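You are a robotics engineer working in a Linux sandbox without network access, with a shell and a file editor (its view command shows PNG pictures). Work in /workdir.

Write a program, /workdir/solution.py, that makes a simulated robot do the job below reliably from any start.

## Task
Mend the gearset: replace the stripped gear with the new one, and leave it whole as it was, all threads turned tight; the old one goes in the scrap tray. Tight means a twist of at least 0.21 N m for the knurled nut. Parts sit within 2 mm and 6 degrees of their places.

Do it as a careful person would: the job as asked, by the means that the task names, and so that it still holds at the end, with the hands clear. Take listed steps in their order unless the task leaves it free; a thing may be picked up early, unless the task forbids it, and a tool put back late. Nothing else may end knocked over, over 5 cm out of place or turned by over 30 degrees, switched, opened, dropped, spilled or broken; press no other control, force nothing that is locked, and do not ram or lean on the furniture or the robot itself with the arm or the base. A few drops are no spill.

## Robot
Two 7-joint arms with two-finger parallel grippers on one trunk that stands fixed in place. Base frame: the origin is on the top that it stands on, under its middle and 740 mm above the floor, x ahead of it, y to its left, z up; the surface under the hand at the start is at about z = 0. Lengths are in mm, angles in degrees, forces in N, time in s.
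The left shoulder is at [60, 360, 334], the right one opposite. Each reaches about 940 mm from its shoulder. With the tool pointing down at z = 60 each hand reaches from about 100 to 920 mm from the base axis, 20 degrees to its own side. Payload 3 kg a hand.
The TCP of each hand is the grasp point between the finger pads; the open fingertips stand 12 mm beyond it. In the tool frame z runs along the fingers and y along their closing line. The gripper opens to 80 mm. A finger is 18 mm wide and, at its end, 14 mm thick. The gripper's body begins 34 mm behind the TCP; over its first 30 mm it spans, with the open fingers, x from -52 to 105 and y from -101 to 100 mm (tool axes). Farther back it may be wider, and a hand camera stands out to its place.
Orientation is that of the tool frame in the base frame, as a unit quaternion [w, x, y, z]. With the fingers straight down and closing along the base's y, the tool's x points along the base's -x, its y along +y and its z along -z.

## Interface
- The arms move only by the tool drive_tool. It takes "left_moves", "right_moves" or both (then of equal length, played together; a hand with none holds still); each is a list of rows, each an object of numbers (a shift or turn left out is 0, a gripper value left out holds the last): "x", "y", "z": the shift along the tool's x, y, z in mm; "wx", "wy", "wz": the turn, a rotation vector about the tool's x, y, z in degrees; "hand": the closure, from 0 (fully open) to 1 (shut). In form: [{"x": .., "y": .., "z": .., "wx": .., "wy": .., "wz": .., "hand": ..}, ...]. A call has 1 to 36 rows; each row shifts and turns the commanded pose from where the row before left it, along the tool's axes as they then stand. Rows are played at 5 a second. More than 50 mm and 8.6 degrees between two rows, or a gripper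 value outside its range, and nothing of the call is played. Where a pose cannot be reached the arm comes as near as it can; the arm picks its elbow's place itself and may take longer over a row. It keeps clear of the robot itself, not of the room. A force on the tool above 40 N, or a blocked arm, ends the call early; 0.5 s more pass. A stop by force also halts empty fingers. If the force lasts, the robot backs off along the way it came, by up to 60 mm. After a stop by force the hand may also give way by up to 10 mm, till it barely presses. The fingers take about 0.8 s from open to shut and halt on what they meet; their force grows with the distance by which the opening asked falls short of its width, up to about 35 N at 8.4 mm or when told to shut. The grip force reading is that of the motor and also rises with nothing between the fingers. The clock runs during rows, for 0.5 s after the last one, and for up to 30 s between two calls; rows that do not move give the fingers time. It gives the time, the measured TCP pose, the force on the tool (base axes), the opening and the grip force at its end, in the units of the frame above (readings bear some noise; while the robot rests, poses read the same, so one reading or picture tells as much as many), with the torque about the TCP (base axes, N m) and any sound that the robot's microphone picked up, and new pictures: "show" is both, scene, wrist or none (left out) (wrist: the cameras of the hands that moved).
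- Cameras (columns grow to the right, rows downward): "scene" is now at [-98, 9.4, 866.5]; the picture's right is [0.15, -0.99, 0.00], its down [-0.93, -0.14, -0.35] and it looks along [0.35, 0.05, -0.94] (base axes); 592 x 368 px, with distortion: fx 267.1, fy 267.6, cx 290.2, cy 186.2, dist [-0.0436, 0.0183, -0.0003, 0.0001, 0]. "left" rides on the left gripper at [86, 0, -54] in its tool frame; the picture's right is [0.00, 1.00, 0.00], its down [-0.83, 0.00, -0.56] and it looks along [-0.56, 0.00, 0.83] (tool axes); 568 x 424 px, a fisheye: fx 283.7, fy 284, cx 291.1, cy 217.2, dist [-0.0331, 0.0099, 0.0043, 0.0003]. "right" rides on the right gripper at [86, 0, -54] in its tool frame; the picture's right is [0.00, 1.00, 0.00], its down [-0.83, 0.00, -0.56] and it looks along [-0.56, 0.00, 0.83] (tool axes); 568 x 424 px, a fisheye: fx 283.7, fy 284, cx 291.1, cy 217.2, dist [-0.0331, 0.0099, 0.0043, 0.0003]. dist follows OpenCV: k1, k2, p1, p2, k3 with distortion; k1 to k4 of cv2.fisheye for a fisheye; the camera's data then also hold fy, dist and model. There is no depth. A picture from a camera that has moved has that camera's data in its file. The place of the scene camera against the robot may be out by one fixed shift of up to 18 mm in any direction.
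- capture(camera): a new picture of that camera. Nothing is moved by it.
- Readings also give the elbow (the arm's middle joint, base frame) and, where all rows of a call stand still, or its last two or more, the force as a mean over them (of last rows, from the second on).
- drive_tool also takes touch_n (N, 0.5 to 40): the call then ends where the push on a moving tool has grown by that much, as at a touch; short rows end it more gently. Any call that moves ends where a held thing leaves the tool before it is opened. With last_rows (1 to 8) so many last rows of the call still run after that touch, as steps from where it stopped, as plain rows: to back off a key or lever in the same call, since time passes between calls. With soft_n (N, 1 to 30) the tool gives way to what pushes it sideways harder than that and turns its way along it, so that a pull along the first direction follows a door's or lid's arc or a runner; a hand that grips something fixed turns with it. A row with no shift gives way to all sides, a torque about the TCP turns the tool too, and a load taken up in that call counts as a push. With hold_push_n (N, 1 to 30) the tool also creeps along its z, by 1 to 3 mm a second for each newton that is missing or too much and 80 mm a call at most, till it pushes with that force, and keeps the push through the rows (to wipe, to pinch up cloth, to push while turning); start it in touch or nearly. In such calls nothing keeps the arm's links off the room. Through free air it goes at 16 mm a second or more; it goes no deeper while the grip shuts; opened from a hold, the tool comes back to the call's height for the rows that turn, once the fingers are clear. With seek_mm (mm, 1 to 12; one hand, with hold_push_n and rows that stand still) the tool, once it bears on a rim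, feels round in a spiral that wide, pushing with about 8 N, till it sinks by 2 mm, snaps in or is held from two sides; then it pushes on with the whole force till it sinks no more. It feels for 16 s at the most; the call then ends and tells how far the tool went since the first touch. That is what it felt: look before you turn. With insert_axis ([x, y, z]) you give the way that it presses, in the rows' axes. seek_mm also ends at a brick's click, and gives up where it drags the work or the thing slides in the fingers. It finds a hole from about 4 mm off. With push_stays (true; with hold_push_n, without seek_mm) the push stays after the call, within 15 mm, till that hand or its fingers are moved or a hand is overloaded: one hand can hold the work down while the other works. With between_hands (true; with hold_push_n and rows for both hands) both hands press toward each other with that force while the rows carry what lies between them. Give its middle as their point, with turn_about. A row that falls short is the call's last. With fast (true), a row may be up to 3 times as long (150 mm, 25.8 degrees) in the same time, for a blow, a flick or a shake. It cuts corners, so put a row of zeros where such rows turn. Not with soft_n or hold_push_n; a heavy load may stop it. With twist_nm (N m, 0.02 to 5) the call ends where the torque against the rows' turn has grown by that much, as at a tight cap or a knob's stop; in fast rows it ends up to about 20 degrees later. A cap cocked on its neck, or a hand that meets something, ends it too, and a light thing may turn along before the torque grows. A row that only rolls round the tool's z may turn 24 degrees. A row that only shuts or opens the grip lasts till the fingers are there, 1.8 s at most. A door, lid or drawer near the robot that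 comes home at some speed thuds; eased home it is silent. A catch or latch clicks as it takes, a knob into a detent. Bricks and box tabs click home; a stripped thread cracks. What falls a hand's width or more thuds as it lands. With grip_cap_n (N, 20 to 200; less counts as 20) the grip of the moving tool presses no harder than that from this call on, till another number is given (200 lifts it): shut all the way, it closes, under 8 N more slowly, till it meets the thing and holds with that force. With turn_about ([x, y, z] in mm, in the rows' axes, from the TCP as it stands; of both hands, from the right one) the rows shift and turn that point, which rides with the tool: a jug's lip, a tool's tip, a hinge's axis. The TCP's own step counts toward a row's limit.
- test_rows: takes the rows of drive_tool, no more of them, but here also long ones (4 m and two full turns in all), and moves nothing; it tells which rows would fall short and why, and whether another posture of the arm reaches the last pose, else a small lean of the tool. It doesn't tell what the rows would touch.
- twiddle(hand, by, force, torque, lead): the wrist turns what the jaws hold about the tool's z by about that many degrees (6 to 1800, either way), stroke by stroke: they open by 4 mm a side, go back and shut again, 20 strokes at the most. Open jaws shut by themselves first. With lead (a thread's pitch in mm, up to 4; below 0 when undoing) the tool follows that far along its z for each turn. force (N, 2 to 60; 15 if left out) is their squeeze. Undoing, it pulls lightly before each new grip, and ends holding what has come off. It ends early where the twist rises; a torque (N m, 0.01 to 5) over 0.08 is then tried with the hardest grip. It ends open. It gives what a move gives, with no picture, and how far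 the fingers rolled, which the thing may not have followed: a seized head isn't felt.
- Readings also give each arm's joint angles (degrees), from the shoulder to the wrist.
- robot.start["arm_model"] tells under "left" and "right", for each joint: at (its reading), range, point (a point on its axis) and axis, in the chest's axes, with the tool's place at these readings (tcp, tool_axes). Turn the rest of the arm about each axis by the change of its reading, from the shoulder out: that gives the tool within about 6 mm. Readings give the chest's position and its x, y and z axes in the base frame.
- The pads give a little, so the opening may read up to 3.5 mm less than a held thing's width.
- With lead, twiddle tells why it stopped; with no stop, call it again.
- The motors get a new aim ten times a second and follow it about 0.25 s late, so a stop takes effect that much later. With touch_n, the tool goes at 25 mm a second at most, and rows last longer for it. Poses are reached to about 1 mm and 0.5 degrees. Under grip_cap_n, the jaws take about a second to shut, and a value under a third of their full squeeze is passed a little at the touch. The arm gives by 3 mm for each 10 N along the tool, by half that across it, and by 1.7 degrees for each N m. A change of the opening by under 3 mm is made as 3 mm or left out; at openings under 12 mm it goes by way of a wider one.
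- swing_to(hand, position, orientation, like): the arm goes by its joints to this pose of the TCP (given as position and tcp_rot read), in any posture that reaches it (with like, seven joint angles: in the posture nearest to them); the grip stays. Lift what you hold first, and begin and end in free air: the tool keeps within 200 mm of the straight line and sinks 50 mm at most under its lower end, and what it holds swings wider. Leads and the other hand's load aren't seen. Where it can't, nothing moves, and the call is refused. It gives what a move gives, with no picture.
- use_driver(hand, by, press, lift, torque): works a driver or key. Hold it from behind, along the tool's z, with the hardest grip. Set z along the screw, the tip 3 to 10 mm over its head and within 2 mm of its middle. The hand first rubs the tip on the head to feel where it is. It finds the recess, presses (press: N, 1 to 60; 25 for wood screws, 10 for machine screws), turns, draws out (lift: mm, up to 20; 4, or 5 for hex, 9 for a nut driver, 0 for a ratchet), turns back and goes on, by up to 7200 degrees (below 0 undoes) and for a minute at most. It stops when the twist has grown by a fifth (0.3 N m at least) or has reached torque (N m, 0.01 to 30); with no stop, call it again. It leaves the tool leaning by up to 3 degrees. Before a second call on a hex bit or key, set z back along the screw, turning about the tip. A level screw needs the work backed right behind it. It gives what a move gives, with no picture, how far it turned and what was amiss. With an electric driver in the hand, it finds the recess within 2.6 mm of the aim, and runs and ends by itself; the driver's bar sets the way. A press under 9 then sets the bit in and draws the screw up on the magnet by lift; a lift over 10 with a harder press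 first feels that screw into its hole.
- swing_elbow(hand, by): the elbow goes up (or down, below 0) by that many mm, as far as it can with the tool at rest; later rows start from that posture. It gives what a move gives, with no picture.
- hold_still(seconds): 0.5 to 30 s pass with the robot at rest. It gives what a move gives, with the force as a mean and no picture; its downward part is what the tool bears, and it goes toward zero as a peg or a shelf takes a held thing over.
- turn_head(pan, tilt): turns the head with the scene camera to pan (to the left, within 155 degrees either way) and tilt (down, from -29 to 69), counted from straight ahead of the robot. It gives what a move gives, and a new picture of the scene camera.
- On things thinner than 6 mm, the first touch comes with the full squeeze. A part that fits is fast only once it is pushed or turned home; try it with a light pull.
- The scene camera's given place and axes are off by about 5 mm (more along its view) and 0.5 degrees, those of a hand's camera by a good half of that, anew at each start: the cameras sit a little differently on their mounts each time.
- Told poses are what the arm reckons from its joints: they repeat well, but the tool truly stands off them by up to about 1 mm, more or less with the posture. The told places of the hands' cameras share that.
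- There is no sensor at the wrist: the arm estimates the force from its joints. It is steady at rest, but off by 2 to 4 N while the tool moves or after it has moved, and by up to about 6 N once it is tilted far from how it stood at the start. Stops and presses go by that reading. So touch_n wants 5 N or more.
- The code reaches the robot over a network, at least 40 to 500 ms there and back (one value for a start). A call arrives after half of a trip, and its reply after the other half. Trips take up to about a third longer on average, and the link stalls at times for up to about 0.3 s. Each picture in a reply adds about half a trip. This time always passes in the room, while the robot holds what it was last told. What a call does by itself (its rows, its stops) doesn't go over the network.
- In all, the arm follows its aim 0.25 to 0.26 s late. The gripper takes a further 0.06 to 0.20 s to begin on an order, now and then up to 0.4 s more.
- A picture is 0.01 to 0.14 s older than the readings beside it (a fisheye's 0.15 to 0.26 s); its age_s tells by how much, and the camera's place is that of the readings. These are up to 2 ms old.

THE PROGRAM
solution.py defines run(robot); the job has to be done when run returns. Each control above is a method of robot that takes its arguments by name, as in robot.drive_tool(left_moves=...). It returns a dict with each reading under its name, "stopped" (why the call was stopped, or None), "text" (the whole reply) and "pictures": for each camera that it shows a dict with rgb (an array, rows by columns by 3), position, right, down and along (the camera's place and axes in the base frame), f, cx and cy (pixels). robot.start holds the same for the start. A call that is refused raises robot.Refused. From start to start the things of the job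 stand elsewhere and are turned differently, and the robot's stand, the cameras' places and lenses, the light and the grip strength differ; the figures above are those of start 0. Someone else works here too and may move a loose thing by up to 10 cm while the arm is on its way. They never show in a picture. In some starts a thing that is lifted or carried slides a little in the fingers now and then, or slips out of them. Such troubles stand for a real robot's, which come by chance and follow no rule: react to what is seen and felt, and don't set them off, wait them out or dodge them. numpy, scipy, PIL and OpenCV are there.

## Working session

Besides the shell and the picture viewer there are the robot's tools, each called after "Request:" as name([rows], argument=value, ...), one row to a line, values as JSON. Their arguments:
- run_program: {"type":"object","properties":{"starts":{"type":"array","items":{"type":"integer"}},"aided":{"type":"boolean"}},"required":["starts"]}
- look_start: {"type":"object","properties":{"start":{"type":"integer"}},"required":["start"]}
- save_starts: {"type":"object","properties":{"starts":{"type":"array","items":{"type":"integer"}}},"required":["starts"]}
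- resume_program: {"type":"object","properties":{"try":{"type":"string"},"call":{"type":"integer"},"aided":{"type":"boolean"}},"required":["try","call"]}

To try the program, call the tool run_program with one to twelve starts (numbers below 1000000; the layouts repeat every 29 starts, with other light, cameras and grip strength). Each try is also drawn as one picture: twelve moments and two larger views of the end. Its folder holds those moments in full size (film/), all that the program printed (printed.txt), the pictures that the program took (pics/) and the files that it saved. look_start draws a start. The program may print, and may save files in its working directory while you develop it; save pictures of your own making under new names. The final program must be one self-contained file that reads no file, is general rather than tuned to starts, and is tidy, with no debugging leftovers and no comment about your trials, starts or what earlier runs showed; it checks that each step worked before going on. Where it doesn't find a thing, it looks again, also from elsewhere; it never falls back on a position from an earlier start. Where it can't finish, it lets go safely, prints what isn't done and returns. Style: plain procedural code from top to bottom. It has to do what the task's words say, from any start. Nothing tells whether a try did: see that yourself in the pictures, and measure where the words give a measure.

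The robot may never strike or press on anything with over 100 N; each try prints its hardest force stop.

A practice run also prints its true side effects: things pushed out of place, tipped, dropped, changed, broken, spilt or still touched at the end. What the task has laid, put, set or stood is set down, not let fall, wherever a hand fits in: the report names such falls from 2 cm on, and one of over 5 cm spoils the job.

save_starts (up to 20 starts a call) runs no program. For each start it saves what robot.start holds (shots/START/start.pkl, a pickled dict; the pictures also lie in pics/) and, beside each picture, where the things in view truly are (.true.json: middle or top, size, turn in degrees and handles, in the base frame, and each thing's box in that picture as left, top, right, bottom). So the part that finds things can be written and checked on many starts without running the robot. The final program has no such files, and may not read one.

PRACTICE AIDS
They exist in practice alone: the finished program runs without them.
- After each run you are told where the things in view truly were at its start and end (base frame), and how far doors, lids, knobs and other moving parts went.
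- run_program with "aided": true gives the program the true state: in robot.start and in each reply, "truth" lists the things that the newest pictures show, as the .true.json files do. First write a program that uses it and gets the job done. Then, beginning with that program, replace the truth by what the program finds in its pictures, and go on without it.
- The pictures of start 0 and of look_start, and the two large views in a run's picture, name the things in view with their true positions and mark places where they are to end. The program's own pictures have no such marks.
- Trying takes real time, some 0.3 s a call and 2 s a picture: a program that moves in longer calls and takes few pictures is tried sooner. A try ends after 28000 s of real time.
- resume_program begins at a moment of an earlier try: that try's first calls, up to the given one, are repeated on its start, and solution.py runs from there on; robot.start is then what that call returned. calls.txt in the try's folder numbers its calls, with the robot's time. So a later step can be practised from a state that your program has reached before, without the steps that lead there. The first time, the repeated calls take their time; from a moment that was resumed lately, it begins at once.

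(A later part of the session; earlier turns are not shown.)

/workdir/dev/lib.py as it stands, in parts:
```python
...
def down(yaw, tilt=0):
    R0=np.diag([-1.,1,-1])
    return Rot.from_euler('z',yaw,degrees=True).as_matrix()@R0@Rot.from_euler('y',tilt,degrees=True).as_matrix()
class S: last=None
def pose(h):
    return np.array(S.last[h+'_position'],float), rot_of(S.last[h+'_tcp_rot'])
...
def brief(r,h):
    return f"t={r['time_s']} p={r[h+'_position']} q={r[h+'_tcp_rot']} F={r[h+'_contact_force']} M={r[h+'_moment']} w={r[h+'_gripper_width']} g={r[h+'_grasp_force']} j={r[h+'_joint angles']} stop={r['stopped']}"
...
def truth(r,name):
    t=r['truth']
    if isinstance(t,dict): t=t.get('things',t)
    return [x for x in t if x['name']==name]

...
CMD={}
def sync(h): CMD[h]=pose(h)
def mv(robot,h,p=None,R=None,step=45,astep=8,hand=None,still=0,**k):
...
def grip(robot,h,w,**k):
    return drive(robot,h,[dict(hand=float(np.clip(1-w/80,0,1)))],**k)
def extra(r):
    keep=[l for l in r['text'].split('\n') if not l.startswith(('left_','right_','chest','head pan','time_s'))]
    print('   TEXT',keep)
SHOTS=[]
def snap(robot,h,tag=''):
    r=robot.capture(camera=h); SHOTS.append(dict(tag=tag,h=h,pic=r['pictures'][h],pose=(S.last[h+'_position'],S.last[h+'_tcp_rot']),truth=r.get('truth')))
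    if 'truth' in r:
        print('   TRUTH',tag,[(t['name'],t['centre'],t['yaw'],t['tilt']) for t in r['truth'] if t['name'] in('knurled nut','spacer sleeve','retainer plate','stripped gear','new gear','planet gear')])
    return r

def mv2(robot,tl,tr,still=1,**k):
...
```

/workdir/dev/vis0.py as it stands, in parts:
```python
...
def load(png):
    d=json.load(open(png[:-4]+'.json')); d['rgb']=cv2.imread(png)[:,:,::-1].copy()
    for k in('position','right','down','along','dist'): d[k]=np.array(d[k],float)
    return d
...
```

```bash
cd /workdir; cat dev/vis0.py; cat dev/trk.py; cat dev/m2.py; cat dev/lay.py; cat dev/sheet.py dev/crop.py dev/pr.py
```

```text
import numpy as np, cv2, json, pickle
from scipy.spatial.transform import Rotation as Rot
def load(png):
    d=json.load(open(png[:-4]+'.json')); d['rgb']=cv2.imread(png)[:,:,::-1].copy()
    for k in('position','right','down','along','dist'): d[k]=np.array(d[k],float)
    return d
def camT(pic):
    T=np.eye(4); R=np.stack([pic['right'],pic['down'],pic['along']],1); u,_,v=np.linalg.svd(R); T[:3,:3]=u@v; T[:3,3]=pic['position']; return T
def proj_cam(pic,P):
    x,y,z=P[...,0],P[...,1],P[...,2]; k=pic['dist']
    if pic['model']=='fisheye':
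        r=np.hypot(x,y)+1e-9; t=np.arctan2(r,z); t2=t*t
        s=t*(1+t2*(k[0]+t2*(k[1]+t2*(k[2]+t2*k[3]))))/r
        a,b=x*s,y*s
    else:
        z=np.maximum(z,1); x,y=x/z,y/z; r2=x*x+y*y; s=1+r2*(k[0]+r2*(k[1]+r2*k[4]))
        a=x*s+2*k[2]*x*y+k[3]*(r2+2*x*x); b=y*s+k[2]*(r2+2*y*y)+2*k[3]*x*y
    return np.stack([pic['f']*a+pic['cx'],pic['fy']*b+pic['cy']],-1)
def proj(pic,P,T=None):
    T=camT(pic) if T is None else T
    return proj_cam(pic,(P-T[:3,3])@T[:3,:3])
def ortho(pic,c,half,z,res,T=None):
    g=np.arange(-half,half+1e-6,res)
    X,Y=np.meshgrid(c[0]-g,c[1]-g,indexing='ij')
    uv=proj(pic,np.stack([X,Y,np.full_like(X,z)],-1),T).astype(np.float32)
    return cv2.remap(pic['rgb'],uv[...,0],uv[...,1],cv2.INTER_CUBIC)
from vis0 import *
from scipy.ndimage import map_coordinates
from scipy.optimize import least_squares
def frame(p=(0,0,0),rv=(0,0,0)):
    T=np.eye(4); T[:3,:3]=Rot.from_rotvec(np.radians(rv)).as_matrix(); T[:3,3]=p; return T
def ap(T,P): return P@T[:3,:3].T+T[:3,3]
def circ(x,y,r,z,n):
    a=(np.arange(n)+.5)*2*np.pi/n
    return np.stack([x+r*np.cos(a),y+r*np.sin(a),np.full(n,z)],1),np.stack([-np.sin(a),np.cos(a),0*a],1)
def line(a,b,n):
    a=np.array(a,float);b=np.array(b,float);s=(np.arange(n)+.5)/n
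    return a+s[:,None]*(b-a),np.tile((b-a)/np.linalg.norm(b-a),(n,1))
def sil(x,y,r,z0,z1,eye,n):
    d=eye[:2]-(x,y); L=np.linalg.norm(d); a=np.arctan2(d[1],d[0]); b=np.arccos(min(1,r/L))
    L=[line((x+r*np.cos(t),y+r*np.sin(t),z0),(x+r*np.cos(t),y+r*np.sin(t),z1),n) for t in(a-b,a+b)]
    return np.vstack([l[0] for l in L]),np.vstack([l[1] for l in L])
def cyl(x,y,r,z0,z1,e=0.3):
    a=np.arange(20)*np.pi/10; n=np.stack([np.cos(a),np.sin(a),0*a],1)
    return np.vstack([np.c_[n,n[:,0]*x+n[:,1]*y+r*.985-e],[0,0,1,z1-e],[0,0,-1,-z0-e]])
def box(lo,hi,e=0.3):
    return np.vstack([np.c_[np.eye(3),np.array(hi)-e],np.c_[-np.eye(3),-np.array(lo)-e]])
def mvs(T,S):
    n=S[:,:3]@T[:3,:3].T; return np.c_[n,S[:,3]+n@T[:3,3]]
def hidden(P,eye,solids):
    h=np.zeros(len(P),bool); D=eye-P
    for S in solids:
        den=D@S[:,:3].T; num=S[:,3]-P@S[:,:3].T
        t=num/np.where(np.abs(den)<1e-9,1e-9,den)
        h|=np.maximum(np.where(den<0,t,0).max(1),0)<np.minimum(np.where(den>=0,t,1).min(1),1)
    return h
def fingers(w):
    return [box((-10.5,w/2-.5,-12),(10.5,w/2+15,13),0),box((-10.5,-w/2-15,-12),(10.5,-w/2+.5,13),0),
            box((-12,w/2+4,-40),(12,w/2+30,-6),0),box((-12,-w/2-30,-40),(12,-w/2-4,-6),0),box((-25,-105,-100),(25,105,-33),0)]
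def prep(pic):
    if 'g' not in pic:
        im=cv2.GaussianBlur(pic['rgb'].astype(np.float32),(0,0),0.7)
        pic['g']=np.dstack([cv2.Sobel(im,cv2.CV_32F,1,0,ksize=1),cv2.Sobel(im,cv2.CV_32F,0,1,ksize=1)])/2
    return pic['g']
def search(pic,uv,nrm,L):
    g=prep(pic); s=np.arange(-L,L+.01,.25)
    q=uv[:,None]+s[None,:,None]*nrm[:,None]
    v=np.stack([map_coordinates(g[...,c],[q[...,1],q[...,0]],order=3,prefilter=False) for c in range(6)],-1)
    m=np.linalg.norm(v[...,:3]*nrm[:,None,:1]+v[...,3:]*nrm[:,None,1:],axis=-1)
    pk=(m[:,1:-1]>m[:,:-2])&(m[:,1:-1]>=m[:,2:])
    sc=np.where(pk,m[:,1:-1]*np.exp(-.5*(s[1:-1]/(L*.6))**2),0); i=sc.argmax(1)+1; k=np.arange(len(uv))
    a,b,c=m[k,i-1],m[k,i],m[k,i+1]
    off=s[i]+.25*.5*(a-c)/np.minimum(a-2*b+c,-1e-6)
    return off,np.where(sc.max(1)>0,b,0)
def tooth(D,z):
    P=[];T=[]
    for k in range(24):
        R=frame(rv=(0,0,15*k))
        for s in(1,-1):
            p,t=line((22.6,s*D['tw0'],z),(25.4,s*D['tw1'],z),2); P.append(ap(R,p));T.append(ap(R,t))
    return np.vstack(P),np.vstack(T)
PINS=[(-36,0),(18,-31.177),(18,31.177)]
import sys; sys.path.insert(0,'dev')
from trk import *
D=dict(px=60,py=80,pz=5,bx=48,by=68,br=5.5,bz=7,mr=60,mz0=46,mz1=54,cr=47.5,cz=63.3,gz=79,tw0=1.5,tw1=.7,r1=11,r2=9.3,r3=6,pinr=3.8,pinz=85.3,pinr2=3.2,pinz2=88,
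       eyer=8.6,eyez=82.5,eyez0=80,armw=6,hubr=13.6,hubz=95,hubb=7,slr=10.2,slz=111,slb=6.4,nutr=16.5,nutz=123,nutb=6,tipr=5,tipz=126,shr=6,ph0=0,ph1=0,ph2=0)
def model(D,stage,eye):
    E=[];S=[]
    def add(name,pt): E.append((name,)+pt)
    c=[(D['px'],D['py']),(-D['px'],D['py']),(-D['px'],-D['py']),(D['px'],-D['py'])]
    for i in range(4): 
        mid=(np.array(c[i])+c[(i+1)%4])/2; z=0 if eye[:2]@mid>mid@mid else D['pz']
        add('plate',line((*c[i],z),(*c[(i+1)%4],z),30))
    for i in range(0): add('plate0',line((*c[i],0),(*c[(i+1)%4],0),30))
    S.append(box((-D['px'],-D['py'],0),(D['px'],D['py'],D['pz'])))
    for a in(1,-1):
        for b in(1,-1): add('bolt',circ(a*D['bx'],b*D['by'],D['br'],D['bz'],12))
    add('m1',circ(0,0,D['mr'],D['mz1'],60));add('c',circ(0,0,D['cr'],D['cz'],60))
    S+=[cyl(0,0,D['mr'],D['mz0'],D['mz1']),cyl(0,0,D['cr'],D['mz0'],D['cz']),cyl(0,0,D['mr']-2,12,D['mz0']-.5),cyl(0,0,14,60,79)]
    for k,(x,y) in enumerate(PINS):
        S+=[cyl(x,y,26,65,D['gz']),cyl(x,y,4,70,D['pinz'])]
        if k:
            T=frame((x,y,0),(0,0,D['ph%d'%k])); p,t=tooth(D,D['gz']); add('teeth',(ap(T,p),t@T[:3,:3].T))
        for r in(('r1','r2','r3') if stage==0 else ()): add(r,circ(x,y,D[r],D['gz']+.05,24))
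        add('pin',circ(x,y,D['pinr'],D['pinz'],16)); add('pinsil',sil(x,y,D['pinr'],83,86,eye,2))
        if stage>=1:
            T=frame(rv=(0,0,np.degrees(np.arctan2(y,x))))
            add('eye',circ(x,y,D['eyer'],D['eyez'],24)); S+=[cyl(x,y,D['eyer'],80,D['eyez']),mvs(T,box((0,-D['armw'],80),(36,D['armw'],D['eyez']+.5)))]
            for s in(1,-1):
                p,t=line((15,s*(D['armw']+.0),D['eyez']),(28,s*D['armw'],D['eyez']),6); add('arm',(ap(T,p),t@T[:3,:3].T))
    if stage>=1:
        add('hub',circ(0,0,D['hubr'],D['hubz'],36));add('hubsil',sil(0,0,D['hubr'],85,94,eye,5));S.append(cyl(0,0,D['hubr'],80,D['hubz']))
        if stage==1: add('hubb',circ(0,0,D['hubb'],D['hubz'],24))
    if stage>=2:
        add('sl',circ(0,0,D['slr'],D['slz'],36));add('sl0',circ(0,0,D['slr'],D['hubz'],36));add('slsil',sil(0,0,D['slr'],96,110,eye,6));S.append(cyl(0,0,D['slr'],95,D['slz']))
        if stage==2: add('slb',circ(0,0,D['slb'],D['slz'],24))
    if stage>=3:
        add('nut',circ(0,0,D['nutr'],D['nutz'],48));add('nut0',circ(0,0,D['nutr'],D['slz'],48));add('nutsil',sil(0,0,D['nutr'],112,122,eye,5));S.append(cyl(0,0,D['nutr'],111,D['nutz']))
        add('nutb',circ(0,0,D['nutb'],D['nutz'],20))
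    add('tip',circ(0,0,D['tipr'],D['tipz'],24));add('sh',sil(0,0,D['shr'],82,120,eye,16));S+=[cyl(0,0,6,70,121),cyl(0,0,5,70,D['tipz'])]
    return np.concatenate([[e[0]]*len(e[1]) for e in E]),np.vstack([e[1] for e in E]),np.vstack([e[2] for e in E]),S
C0=np.eye(4); C0[:3,:3]=np.array([[0,1,0],[-.8271,0,-.5621],[-.5621,0,.8271]]).T; C0[:3,3]=(86,0,-54)
V=[('003_start3',n,3,80) for n in(2,7,9,12,14,16,19,21,26)]+[('004_start3',14,3,48),('005_start3',57,2,40),('005_start3',59,2,40),('005_start3',76,1,44),('005_start3',78,1,44),('005_start3',96,0,68),('005_start3',98,0,68),('005_start3',101,0,68)]
pics=[load(f'runs/{r}/pics/{n:03d}_right.png') for r,n,_,_ in V]
G=frame((245,-40,0))
keys=list(D); x=np.r_[[D[k] for k in keys],np.zeros(6+6*len(V)+3)].astype(float); x0=x.copy()
def unpack(x):
    d=dict(zip(keys,x)); c=x[len(keys):len(keys)+6]
    Ts=[np.linalg.inv(G)@camT(p)@frame(c[:3],c[3:])@frame(e[:3],e[3:]) for p,e in zip(pics,x[len(keys)+6:-3].reshape(-1,6))]
    return d,Ts
def lens(p,x):
    q=dict(p); q['f']=p['f']*(1+x[-3]/100); q['fy']=p['fy']*(1+x[-3]/100); q['cx']=p['cx']+x[-2]; q['cy']=p['cy']+x[-1]; return q
sig=np.r_[[1]*len(keys),[3]*3,[.5]*3,np.tile([.5]*3+[.15]*3,len(V)),[.3,1,1]]
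sig[keys.index('gz')]=.01
x[len(keys):len(keys)+6]=[.4,-2.9,-.5,-.26,.05,-.03]
for it,L in enumerate([5,4,3,2,2,1.5,1.5]):
    d,Ts=unpack(x); M=[]
    for p,T,v in zip(pics,Ts,V):
        nm,P,Tn,S=model(d,v[2],T[:3,3]); tool=T@np.linalg.inv(C0)
        ok=~hidden(P,T[:3,3],S+[mvs(tool,s) for s in fingers(v[3])]); q=lens(p,x)
        uv=proj(q,P,T); t=proj(q,P+.1*Tn,T)-uv; t/=np.linalg.norm(t,axis=1)[:,None]+1e-9; n=t[:,::-1]*[1,-1]
        ok&=(uv[:,0]>8)&(uv[:,0]<560)&(uv[:,1]>8)&(uv[:,1]<416)
        if L>2: ok&=np.isin(nm,['plate','bolt','tip','c','m1','nut','sh'])
        if L>2: x0[keys.index('cz')]=63.3; sig[keys.index('cz')]=.01
        else: sig[keys.index('cz')]=3
        off,m=search(p,uv,n,L); ok&=m>3
        M.append((ok,uv+off[:,None]*n,n,np.minimum(m/10,1),nm,uv,off))
    def res(x,only=None):
        d,Ts=unpack(x); R=[]
        for i,(p,T,v,(ok,q,n,w,*_)) in enumerate(zip(pics,Ts,V,M)):
            if only is not None and i!=only: R.append(base[i]); continue
            P=model(d,v[2],T[:3,3])[1]; R.append((((proj(lens(p,x),P,T)-q)*n).sum(1)*w)[ok])
        return R
    base=res(x); r=np.concatenate(base); J=[]
    for j in range(len(x)):
        y=x.copy(); y[j]+=.01; o=(j-len(keys)-6)//6 if len(keys)+6<=j<len(x)-3 else None
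        J.append((np.concatenate(res(y,o))-r)/.01)
    J=np.array(J).T; dx=np.zeros(len(x))
    for _ in range(10):
        e=r+J@dx; w=1/(1+(e/(L/5))**2)/0.7**2
        dx=-np.linalg.solve(J.T@(J*w[:,None])+np.diag(1/sig**2),J.T@(w*r)+(x-x0)/sig**2)
    x+=dx; print(it,len(r),np.median(np.abs(r+J@dx)))
d,Ts=unpack(x); print({k:round(float(v),2) for k,v in d.items()}); print('cam',x[len(keys):len(keys)+6].round(2),'lens',x[-3:].round(2)); print(x[len(keys)+6:-3].reshape(-1,6).round(2))
nm=np.concatenate([m[4][m[0]] for m in M]); off=np.concatenate([m[6][m[0]] for m in M]); w=np.concatenate([m[3][m[0]] for m in M])
for k in dict.fromkeys(nm): print(k,(nm==k).sum(),np.median(np.abs(off[nm==k])).round(2),w[nm==k].mean().round(2),end=' | ')
ims=[]
for i in(3,7,11,13,14,16):
    im=cv2.resize((255*(pics[i]['rgb']/255.)**.7).astype(np.uint8)[:,:,::-1],None,fx=3,fy=3,interpolation=cv2.INTER_CUBIC)
    for u in M[i][5][M[i][0]]: cv2.circle(im,(int((u[0]*3+1)*16),int((u[1]*3+1)*16)),16,(0,255,0),-1,cv2.LINE_AA,4)
    ims.append(im[180:1130,500:1200])
cv2.imwrite('dev/a.png',np.vstack([np.hstack(ims[:3]),np.hstack(ims[3:])]))
import json,glob,numpy as np
def layout(s):
    L={}
    for st in (s,s+29):
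        for f in glob.glob(f'shots/{st}/pics/*.true.json'):
            for t in json.load(open(f))['things']: L.setdefault(t['name'],t)
    return L
if __name__=='__main__':
  for s in range(29):
    L=layout(s); g=np.array(L['knurled nut']['centre'][:2]); n=np.array(L['new gear']['centre'][:2]); t=L.get('scrap',L.get('scrap tray')); tt=np.array(t.get('top',t.get('centre'))[:2]) if t else np.zeros(2)
    f=L.get('gear leaflet',dict(yaw=-90,centre=[999,0,0])); a=np.radians(f['yaw']+90); nn=np.array([np.cos(a),np.sin(a)])
    D=lambda p:'L%3d R%3d'%(np.hypot(*(p-(60,360))),np.hypot(*(p-(60,-360))))
    print(s,'set',g,D(g),'| new',n,D(n),'to set %d'%np.hypot(*(n-g)),'to leaflet %d'%((f['centre'][:2]-n)@nn-96),'| tray',tt,t and t['yaw'],D(tt),'| leaflet %d'%((f['centre'][:2]-g)@nn-96),L.get('enamel mug',{}).get('centre'))
import sys,cv2,numpy as np
out=sys.argv[1]; cols=int(sys.argv[2]); sc=float(sys.argv[3]); fs=sys.argv[4:]
ims=[]
for f in fs:
    im=cv2.imread(f); im=cv2.resize(im,None,fx=sc,fy=sc,interpolation=cv2.INTER_CUBIC if sc>1 else cv2.INTER_AREA)
    cv2.putText(im,'/'.join(f.split('/')[-3:]),(5,14),0,0.45,(0,255,255),1); ims.append(im)
H=max(i.shape[0] for i in ims);W=max(i.shape[1] for i in ims)
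rows=(len(ims)+cols-1)//cols
S=np.zeros((H*rows,W*cols,3),np.uint8)
for k,i in enumerate(ims): S[k//cols*H:k//cols*H+i.shape[0],k%cols*W:k%cols*W+i.shape[1]]=i
cv2.imwrite(out,S)
import sys,cv2,numpy as np
# crop.py out cols scale x0 y0 x1 y1 files...
out=sys.argv[1]; cols=int(sys.argv[2]); sc=float(sys.argv[3]); x0,y0,x1,y1=map(int,sys.argv[4:8]); fs=sys.argv[8:]
ims=[]
for f in fs:
    im=cv2.imread(f)[y0:y1,x0:x1]; im=(255*(im/255.)**0.7).astype(np.uint8)
    im=cv2.resize(im,None,fx=sc,fy=sc,interpolation=cv2.INTER_CUBIC)
    cv2.putText(im,f.split('/')[-3][:14]+'/'+f.split('/')[-1],(5,14),0,0.45,(0,255,255),1); ims.append(im)
H=max(i.shape[0] for i in ims);W=max(i.shape[1] for i in ims)
rows=(len(ims)+cols-1)//cols
S=np.zeros((H*rows,W*cols,3),np.uint8)
for k,i in enumerate(ims): S[k//cols*H:k//cols*H+i.shape[0],k%cols*W:k%cols*W+i.shape[1]]=i
cv2.imwrite(out,S)
import sys,re
prev={}
for l in open(sys.argv[1]+'/printed.txt'):
    l=l.rstrip()
    if 'TRUTH' in l:
        i=l.index('['); T=eval(l[i:]); out=[]
        for k,t in enumerate(T):
            key=t[0]+(str(t[1][1]>0)+str(round(t[1][1]/20)) if t[0]=='planet gear' else '')
            if prev.get(key)!=t: out.append(t)
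            prev[key]=t
        print(l[:i],out)
    else: print(l[:330])
```

```bash
cd /workdir; ls runs/007_start0/pics; python dev/sheet.py dev/a.png 3 0.9 $(ls runs/007_start0/pics/*.png | head -12)
```

```text
000_left.json
000_left.png
000_right.json
000_right.png
000_scene.json
000_scene.png
001_left.json
001_left.png
001_right.json
001_right.png
002_left.json
002_left.png
002_right.json
002_right.png
003_scene.json
003_scene.png
006_right.json
006_right.png
009_right.json
009_right.png
011_right.json
011_right.png
013_right.json
013_right.png
016_right.json
016_right.png
018_right.json
018_right.png
020_right.json
020_right.png
```

View /workdir/dev/a.png

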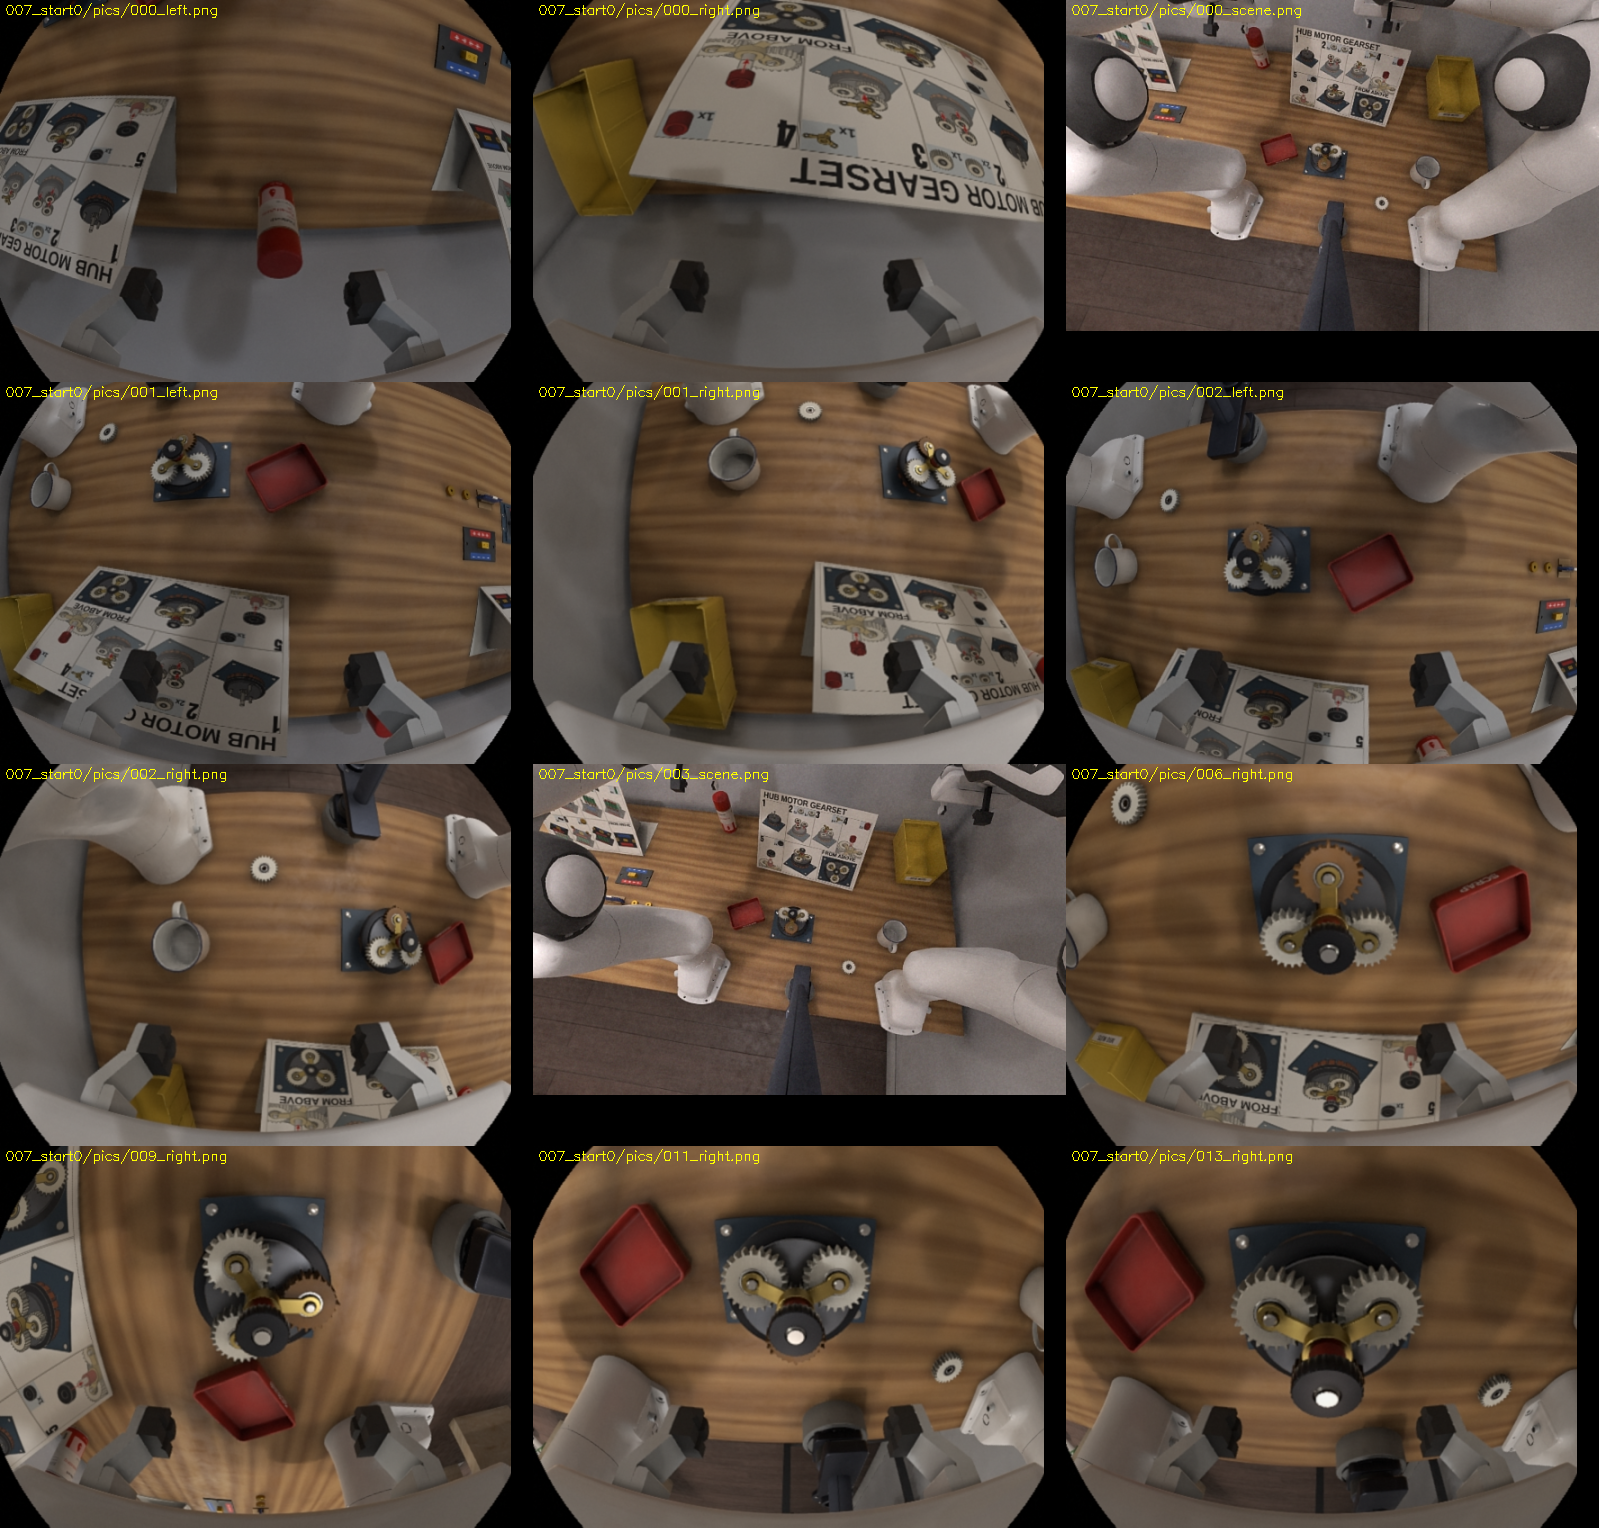

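```bash
cd /workdir; python -c "
import pickle
s=pickle.load(open('shots/0/start.pkl','rb'))
print(s.keys())
m=s['arm_model']
for k,v in m.items():
    print(k, type(v))
    if isinstance(v,dict):
        for a,b in v.items():
            if isinstance(b,list) and isinstance(b[0],dict):
                for j in b: print('   ',j)
            else: print('  ',a,b)
    else: print(v)
for i in range(0,40,3):
    s=pickle.load(open(f'shots/{i}/start.pkl','rb')); print(i,s['left_position'],s['right_position'],s['left_joint angles'],s['right_joint angles'],s['chest position'],s['head pan, tilt'])
"; python dev/lay.py; cat shots/0/pics/000_scene.true.json | head -c 2500
```

```text
dict_keys(['stopped', 'text', 'time_s', 'left_position', 'left_tcp_rot', 'left_contact_force', 'left_moment', 'left_gripper_width', 'left_grasp_force', 'left_joint angles', 'left_elbow', 'right_position', 'right_tcp_rot', 'right_contact_force', 'right_moment', 'right_gripper_width', 'right_grasp_force', 'right_joint angles', 'right_elbow', 'chest position', 'chest axes', 'head pan, tilt', 'pictures', 'arm_model'])
left <class 'dict'>
   at [-3.98, -19.03, -0.09, 135.88, -0.04, 63.17, -4.05]
   range [[-164.0, 164.0], [-99.0, 99.0], [-164.0, 164.0], [6.0, 174.0], [-164.0, 164.0], [-33.0, 179.0], [-209.0, 119.0]]
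   point [[60.0, 360.0, 0.0], [60.0, 360.0, 0.0], [-42.8, 352.9, 298.8], [35.0, 358.4, 325.7], [413.9, 385.3, 225.8], [413.9, 385.3, 225.8], [501.7, 391.5, 118.7]]
   axis [[0.0, 0.0, -1.0], [-0.0693, 0.9976, 0.0], [0.3252, 0.0226, -0.9454], [-0.0709, 0.9975, -0.0005], [-0.8899, -0.063, 0.4518], [-0.0706, 0.9975, 0.0001], [0.0005, 0.0, 1.0]]
   slides [False, False, False, False, False, False, False]
   tcp [501.6, 391.5, 18.7]
   tool_axes [[-1.0, 0.0001, 0.0005], [0.0001, 1.0, 0.0], [-0.0005, 0.0, -1.0]]
right <class 'dict'>
   at [22.93, 11.3, 5.22, 103.81, -1.08, 64.99, 28.45]
   range [[-164.0, 164.0], [-99.0, 99.0], [-164.0, 164.0], [6.0, 174.0], [-164.0, 164.0], [-33.0, 179.0], [-209.0, 119.0]]
   point [[60.0, -360.0, 0.0], [60.0, -360.0, 0.0], [117.0, -335.9, 309.9], [188.3, -297.6, 293.8], [525.4, -116.2, 205.8], [525.4, -116.2, 205.8], [602.6, -74.2, 98.8]]
   axis [[0.0, 0.0, 1.0], [-0.3896, 0.921, 0.0], [0.1805, 0.0764, 0.9806], [-0.4701, 0.8824, 0.0178], [0.7959, 0.4326, -0.4236], [-0.4772, 0.8788, 0.0008], [-0.0012, 0.0002, -1.0]]
   slides [False, False, False, False, False, False, False]
   tcp [602.5, -74.2, -1.2]
   tool_axes [[-1.0, -0.0009, 0.0012], [-0.0009, 1.0, 0.0002], [-0.0012, 0.0002, -1.0]]
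0 [501.4, 391.6, 353.0] [602.3, -74.1, 332.8] [-4.0, -19.0, -0.1, 135.9, 0.0, 63.2, -4.1] [22.9, 11.3, 5.2, 103.8, -1.1, 65.0, 28.5] [0.2, 0.0, 334.0] [8.6, 69.3]
3 [507.9, 116.5, 328.2] [552.5, -323.0, 324.5] [20.5, -6.2, 7.9, 126.3, 1.0, 59.8, 27.8] [0.7, -8.6, 3.4, 129.6, 0.7, 59.0, 3.8] [0.0, 0.0, 334.0] [-6.8, 60.4]
6 [666.9, 207.7, 379.1] [483.5, -358.2, 335.9] [9.4, 12.2, 5.2, 95.8, -1.1, 72.1, 14.9] [0.3, -21.7, -0.1, 140.9, 0.0, 60.8, 0.2] [-0.0, 0.1, 334.0] [-1.8, 57.4]
9 [557.2, 121.2, 410.8] [508.5, -315.0, 400.1] [21.1, -1.8, 4.5, 109.0, 0.1, 72.8, 25.5] [0.7, -19.3, 4.4, 129.0, 1.6, 70.3, 4.4] [0.1, -0.1, 334.0] [5.4, 64.4]
12 [479.3, -76.9, 363.6] [431.3, -532.7, 393.3] [11.2, 10.9, 37.7, 102.5, -7.1, 69.0, 51.0] [-24.8, -26.6, -0.2, 136.5, 0.0, 70.1, -24.8] [-0.0, -0.1, 334.1] [-11.3, 63.4]
15 [573.1, 354.4, 352.9] [554.0, -78.9, 326.7] [-0.3, -6.8, 0.9, 123.3, 0.1, 63.5, 0.5] [24.3, 3.8, 5.5, 114.6, -0.5, 61.5, 29.9] [0.1, 0.1, 333.8] [-7.0, 70.4]
18 [531.9, 311.2, 316.4] [611.8, -276.0, 380.0] [2.8, -11.4, 3.0, 133.9, 0.7, 57.5, 5.4] [3.8, 0.0, 4.9, 111.4, 0.0, 68.6, 8.6] [0.1, 0.2, 334.2] [-1.5, 69.6]
21 [555.1, -68.7, 331.1] [377.4, -516.2, 411.8] [36.9, 18.9, 4.6, 93.2, -1.6, 67.9, 41.8] [-22.9, -37.5, -2.7, 141.9, -1.7, 75.6, -24.5] [0.1, -0.0, 334.1] [-24.3, 71.1]
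24 [576.2, 214.9, 324.9] [599.5, -341.4, 383.6] [11.1, -1.5, 4.5, 121.4, 0.2, 60.1, 15.5] [2.0, -3.3, -0.1, 114.7, -0.1, 68.6, 2.1] [-0.1, -0.1, 333.9] [13.0, 71.7]
27 [558.6, 83.9, 377.7] [579.3, -309.5, 387.5] [25.4, 2.1, 3.6, 109.2, -0.1, 68.7, 29.1] [3.4, -6.5, 2.1, 117.8, 0.2, 68.6, 5.4] [-0.0, -0.0, 334.0] [12.3, 66.0]
30 [632.7, 120.1, 342.3] [694.5, -359.8, 342.6] [16.6, 12.3, 6.7, 101.1, -1.5, 66.7, 23.8] [0.2, 14.7, -0.2, 97.6, 0.1, 67.7, 0.0] [-0.1, 0.1, 333.8] [-0.2, 71.7]
33 [456.9, 505.0, 371.8] [629.4, 4.0, 310.2] [-18.1, -23.5, -1.7, 137.1, -0.8, 66.4, -19.3] [29.4, 23.6, 3.9, 89.4, -1.7, 67.1, 33.6] [-0.2, -0.1, 334.2] [24.8, 70.5]
36 [618.6, 256.5, 378.6] [627.5, -254.9, 329.2] [4.9, 1.8, 5.7, 109.3, -0.2, 68.9, 10.6] [5.2, 5.2, 5.4, 112.4, -0.6, 62.4, 10.9] [0.0, -0.0, 333.9] [-11.1, 67.3]
39 [622.3, 137.7, 325.8] [578.4, -256.0, 381.6] [17.7, 10.0, 4.1, 106.6, -0.8, 63.4, 22.1] [6.7, -5.2, 4.5, 117.2, 0.4, 68.0, 11.0] [0.0, -0.0, 334.0] [31.0, 64.0]
0 set [245.  60.] L352 R458 | new [ 113. -166.] L528 R201 to set 261 to leaflet 319 | tray [267. 249.] -62.0 L234 R643 | leaflet 219 None
1 set [195. -40.] L422 R347 | new [ 145. -212.] L578 R170 to set 179 to leaflet 230 | tray [118. 152.] -66.0 L215 R515 | leaflet 183 None
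2 set [245. -90.] L486 R327 | new [ 81. -77.] L437 R283 to set 164 to leaflet 322 | tray [160.  59.] -123.0 L317 R430 | leaflet 163 [235.0, -460.0, 40.0]
3 set [245. -40.] L440 R369 | new [ 312. -197.] L611 R300 to set 170 to leaflet 193 | tray [186. 132.] -91.0 L260 R507 | leaflet 212 [235.0, -410.0, 40.0]
4 set [195.  60.] L328 R441 | new [ 161. -116.] L486 R264 to set 179 to leaflet 239 | tray [232. 286.] -93.0 L187 R668 | leaflet 172 None
5 set [245. -40.] L440 R369 | new [ 332. -243.] L661 R296 to set 220 to leaflet 95 | tray [227. 152.] -110.0 L266 R538 | leaflet 196 [235.0, -410.0, 40.0]
6 set [245. -40.] L440 R369 | new [ 194. -254.] L628 R170 to set 219 to leaflet 142 | tray [263. 152.] -96.0 L290 R550 | leaflet 107 [235.0, -410.0, 40.0]
7 set [245. -40.] L440 R369 | new [ 326. -153.] L577 R337 to set 139 to leaflet 72 | tray [275. 179.] -91.0 L281 R580 | leaflet 180 [235.0, -410.0, 40.0]
8 set [245. -40.] L440 R369 | new [ 181. -196.] L569 R203 to set 168 to leaflet 221 | tray [135. 141.] -80.0 L231 R506 | leaflet 196 [235.0, -410.0, 40.0]
9 set [245. -40.] L440 R369 | new [ 310. -232.] L642 R280 to set 202 to leaflet 123 | tray [320. 188.] -111.0 L311 R606 | leaflet 122 None
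10 set [245. -40.] L440 R369 | new [ 399. -200.] L654 R374 to set 222 to leaflet -18 | tray [130. 166.] -80.0 L206 R530 | leaflet 111 [235.0, -410.0, 40.0]
11 set [245. -40.] L440 R369 | new [356.  27.] L445 R487 to set 129 to leaflet 73 | tray [210. 193.] -83.0 L224 R572 | leaflet 188 None
12 set [ 245. -140.] L533 R287 | new [  45. -207.] L567 R153 to set 210 to leaflet 364 | tray [160.  38.] -78.0 L337 R410 | leaflet 172 [235.0, -510.0, 40.0]
13 set [195.  10.] L375 R393 | new [ 39. -87.] L447 R273 to set 183 to leaflet 242 | tray [189. 228.] -106.0 L184 R601 | leaflet 86 None
14 set [245.  10.] L395 R413 | new [120. -52.] L416 R313 to set 139 to leaflet 308 | tray [118. 135.] -117.0 L232 R498 | leaflet 197 None
15 set [245.  60.] L352 R458 | new [ 252. -193.] L585 R254 to set 253 to leaflet 79 | tray [211. 239.] -98.0 L193 R617 | leaflet 86 None
16 set [245. -40.] L440 R369 | new [ 80. -72.] L432 R288 to set 168 to leaflet 303 | tray [168. 144.] -87.0 L241 R515 | leaflet 138 None
17 set [195.  10.] L375 R393 | new [  95. -120.] L481 R242 to set 164 to leaflet 808 | tray [ 90. 196.] -58.0 L166 R556 | leaflet 708 None
18 set [245.  10.] L395 R413 | new [ 257. -165.] L560 R277 to set 175 to leaflet 144 | tray [118. 161.] -71.0 L207 R524 | leaflet 189 None
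19 set [245. -40.] L440 R369 | new [365. -45.] L507 R438 to set 120 to leaflet 78 | tray [283. 183.] -110.0 L284 R587 | leaflet 198 None
20 set [245.  10.] L395 R413 | new [ 294. -178.] L586 R296 to set 194 to leaflet 115 | tray [114. 176.] -73.0 L191 R538 | leaflet 192 None
21 set [ 195. -140.] L517 R258 | new [ 217. -360.] L736 R157 to set 221 to leaflet 49 | tray [144.  40.] -76.0 L330 R408 | leaflet 105 [185.0, -510.0, 40.0]
22 set [245. -40.] L440 R369 | new [ 113. -135.] L497 R231 to set 162 to leaflet 300 | tray [255. 160.] -88.0 L279 R555 | leaflet 150 None
23 set [245. -90.] L486 R327 | new [ 354. -166.] L602 R352 to set 132 to leaflet 89 | tray [330. 117.] -90.0 L363 R548 | leaflet 214 None
24 set [245. -40.] L440 R369 | new [ 130. -161.] L525 R210 to set 166 to leaflet 203 | tray [199. 169.] -100.0 L236 R546 | leaflet 93 None
25 set [245. -40.] L440 R369 | new [ 235. -222.] L607 R222 to set 182 to leaflet 175 | tray [190. 191.] -56.0 L213 R566 | leaflet 122 [235.0, -410.0, 40.0]
26 set [ 245. -140.] L533 R287 | new [ 325. -280.] L692 R276 to set 161 to leaflet 87 | tray [272.  78.] -80.0 L352 R486 | leaflet 172 [235.0, -510.0, 40.0]
27 set [245. -40.] L440 R369 | new [ 270. -182.] L581 R275 to set 144 to leaflet 196 | tray [140.  96.] -107.0 L275 R462 | leaflet 221 None
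28 set [245. -40.] L440 R369 | new [ 240. -208.] L595 R235 to set 168 to leaflet 217 | tray [135. 122.] -103.0 L249 R487 | leaflet 163 [235.0, -410.0, 40.0]
{"time_s": 0.0, "things": [{"name": "new gear", "centre": [113.0, -166.0, 7.0], "size": [52.0, 52.0, 14.0], "yaw": -23.0, "tilt": 0, "foot_top_z": [0.0, 14.0], "box": [343, 217, 359, 234]}, {"name": "planet gear", "centre": [263.0, 29.0, 72.0], "size": [52.0, 52.0, 14.0], "yaw": -90.0, "tilt": 0, "foot_top_z": [65.0, 79.0], "box": [293, 161, 306, 176]}, {"name": "planet gear", "centre": [263.0, 91.0, 72.0], "size": [52.0, 52.0, 14.0], "yaw": -90.0, "tilt": 0, "foot_top_z": [65.0, 79.0], "box": [272, 159, 285, 174]}, {"name": "retainer plate", "centre": [236.0, 60.0, 87.0], "size": [80.0, 71.0, 15.0], "yaw": -90.0, "tilt": 0, "foot_top_z": [80.0, 95.0], "box": [278, 162, 301, 185]}, {"name": "spacer sleeve", "centre": [245.0, 60.0, 103.0], "size": [21.0, 20.0, 16.0], "yaw": -90.0, "tilt": 0, "foot_top_z": [95.0, 111.0]}, {"name": "knurled nut", "centre": [245.0, 60.0, 117.0], "size": [33.0, 33.0, 13.0], "yaw": -90.0, "tilt": 0, "foot_top_z": [111.0, 124.0], "box": [283, 161, 294, 173]}, {"name": "stripped gear", "centre": [209.0, 60.0, 72.0], "size": [52.0, 52.0, 14.0], "yaw": -90.0, "tilt": 0, "foot_top_z": [65.0, 79.0], "box": [279, 175, 295, 190]}, {"name": "scrap", "top": [267.0, 249.0, 4.0], "size": [124.0, 94.0], "yaw": -62.0}, {"name": "lid", "centre": [690.0, 420.0, 153.0], "size": [66.0, 66.0, 46.0], "yaw": -90.0, "tilt": 0, "foot_top_z": [130.0, 176.0], "box": [199, 30, 219, 52]}, {"name": "gear leaflet", "centre": [560.0, 32.0, 133.0], "size": [420.0, 193.0, 265.0], "yaw": -98.0, "tilt": 0, "foot_top_z": [0.0, 265.0], "box": [249, 27, 384, 142]}, {"name": "lubricant can", "centre": [690.0, 420.0, 81.0], "size":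 [66.0, 66.0, 162.0], "yaw": -90.0, "tilt": 0, "foot_top_z": [0.0, 162.0], "box": [203, 45, 228, 78]}, {"name": "scrap tray", "centre": [267.0, 249.0, 14.0], "size": [130.0, 100.0, 28.0], "yaw": -62.0, "tilt": 0, "foot_top_z": [0.0, 28.0], "box": [215, 148, 258, 185]}, {"name": "yellow parts bin", "centre": [620.0, -410.0, 63.0], "size": [150.0, 235.0, 125.0], "yaw": -87.0, "tilt": 0, "foot_top_z": [0.0, 125.0], "handles": [[506.0, -416.0, 65.0]], "box": [400, 61, 460, 135]}]}
```

```bash
cd /workdir; cat > dev/e6.py <<'EOF'

import sys
LOG=open('log.txt','w'); _print=print
def print(*a): _print(*a,file=LOG); LOG.flush()
class Drop(Exception): pass
def run(robot):
    try: job(robot)
    except Drop as e:
        _print('DROP',e); h=S.h
        sync(h); mv(robot,h,[*pose(h)[0][:2],260],hand=0,still=8); snap(robot,h,'drop'); robot.capture(camera='scene')
    pickle.dump(dict(shots=SHOTS,start=robot.start),open('shots.pkl','wb'))
KNOWN={}
def where(robot,name):
    for cam in (S.h,'scene'):
        t=truth(robot.capture(camera=cam),name)
        if t: KNOWN[name]=t[0]; break
    return np.array(KNOWN[name]['centre'],float),KNOWN[name]['yaw']
def job(robot):
    S.last=robot.start
    for t in robot.start['truth']: KNOWN[t['name']]=t
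    c=np.array(KNOWN['knurled nut']['centre'],float); c[2]=0
    h='left'; S.h=h
    mv2(robot,([350,150,400],down(0)),([420,-400,420],down(0)))
    def at(p,z): return np.array([p[0],p[1],z])
    def exact(p,R):
        mv(robot,h,p,R,still=1)
        for i in range(2):
            q,Q=pose(h); e=np.array(p)-q
            if np.linalg.norm(e)<.2: break
            mv(robot,h,CMD[h][0]+e,still=1)
    def carry(name,*a,**k):
        p0=pose(h)[0]; t0=S.last['time_s']
        r=mv(robot,h,*a,**k)
        if r[h+'_gripper_width']<5 or (r['stopped'] and 'left' in r['stopped']): raise Drop(f"{name} from {p0.round()} to {a[0].round()} at {r[h+'_position']} t={r['time_s']-t0:.1f} held {r['time_s']-S.t0:.1f} {r['stopped']}")
        return r
    def lower(name,z,**k):
        r=carry(name,at(CMD[h][0],z),step=2,touch_n=6,**k); return pose(h)[0][2]
    def pick(name,p,z,yaw,w,up=155):
        mv(robot,h,at(p,up),down(yaw),hand=1-w/80)
        exact(at(p,z+30),down(yaw)); snap(robot,h,'pre '+name)
        r=mv(robot,h,at(CMD[h][0],z),step=5,touch_n=10)
        if r['stopped']: _print('stop in pick',name,r[h+'_position'])
        grip(robot,h,0); S.t0=S.last['time_s']; snap(robot,h,'grip '+name)
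        carry(name,at(CMD[h][0],up),step=10); snap(robot,h,'held '+name)
    def release(w,up=155):
        grip(robot,h,w); mv(robot,h,at(CMD[h][0],up),step=20,still=1); snap(robot,h,'released')
    def put(name,p,yaw,w,z=22):
        carry(name,at(p,155),down(yaw)); carry(name,at(p,z),step=25); snap(robot,h,'held '+name); lower(name,z-16); release(w)
    spots={'knurled nut':c+(-10,-135,0),'spacer sleeve':c+(-70,-135,0),'retainer plate':c+(-60,-220,0)}
    mv(robot,h,at(c,200),down(-90)); exact(at(c,123),down(-90))
    for i in range(4):
        r=S.last=robot.twiddle(hand=h,by=-1800,lead=-1.75,force=30); print(brief(r,h)); extra(r)
        if 'come off' in r['text']: break
    sync(h); S.t0=S.last['time_s']
    carry('nut',at(CMD[h][0],155),step=10); snap(robot,h,'held nut')
    carry('nut',at(c,155),down(-90))
    put('nut',spots['knurled nut'],-90,50)
    pick('sleeve',c,108,-60,36); put('sleeve',spots['spacer sleeve'],-90,36)
    pick('retainer',c,97,-60,42); put('retainer',spots['retainer plate'],-120,42,z=26)
    pin=c+(-36,0,0)
    pick('old',pin,77,-180,64)
    tray,ty=where(robot,'scrap tray')
    put('old',tray,-120,62,z=30)
    mv(robot,h,at(c,200),down(-90)); 
    g,gy=where(robot,'new gear'); mv(robot,h,at(g,200),down(-60)); g,gy=where(robot,'new gear')
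    ph=(gy+7.5)%15-7.5
    pick('new',g,13,-30+ph+7.5,70)
    carry('new',at(pin,155),down(-180+7.5)); carry('new',at(pin,110)); exact(at(pin,104),down(-180+7.5)); snap(robot,h,'hover new')
    z=lower('new',72); _print('gear z',z); snap(robot,h,'in new'); release(64)
    p,y=where(robot,'retainer plate'); 
    R=down(y+90); p=p+R[:,0]*-9 if False else p+Rot.from_euler('z',y+90,degrees=True).apply([9,0,0])
    d=(y+90+60+180)%360-180
    pick('retainer',p,17,-60+d,42)
    carry('retainer',at(c,155),down(-60)); exact(at(c,148),down(-60)); snap(robot,h,'hover retainer')
    z=lower('retainer',92); _print('retainer z',z); snap(robot,h,'in retainer'); release(42)
    p,y=where(robot,'spacer sleeve'); pick('sleeve',p,13,-90,36)
    carry('sleeve',at(c,155),down(-60)); exact(at(c,144),down(-60)); snap(robot,h,'hover sleeve')
    z=lower('sleeve',103); _print('sleeve z',z); snap(robot,h,'in sleeve'); release(36)
    p,y=where(robot,'knurled nut'); pick('nut',p,13,-90,50)
    carry('nut',at(c,155),down(-90)); exact(at(c,144),down(-90)); snap(robot,h,'hover nut')
    z=lower('nut',120); _print('nut z',z); snap(robot,h,'in nut')
    for i in range(4):
        r=S.last=robot.twiddle(hand=h,by=1800,lead=1.75,force=30,torque=0.35); print(brief(r,h)); extra(r); snap(robot,h,'turned')
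        if r['stopped']: _print(r['stopped']); break
    sync(h); release(60,250)
EOF
cat dev/lib.py dev/e6.py > solution.py
```

```text
(no output)
```

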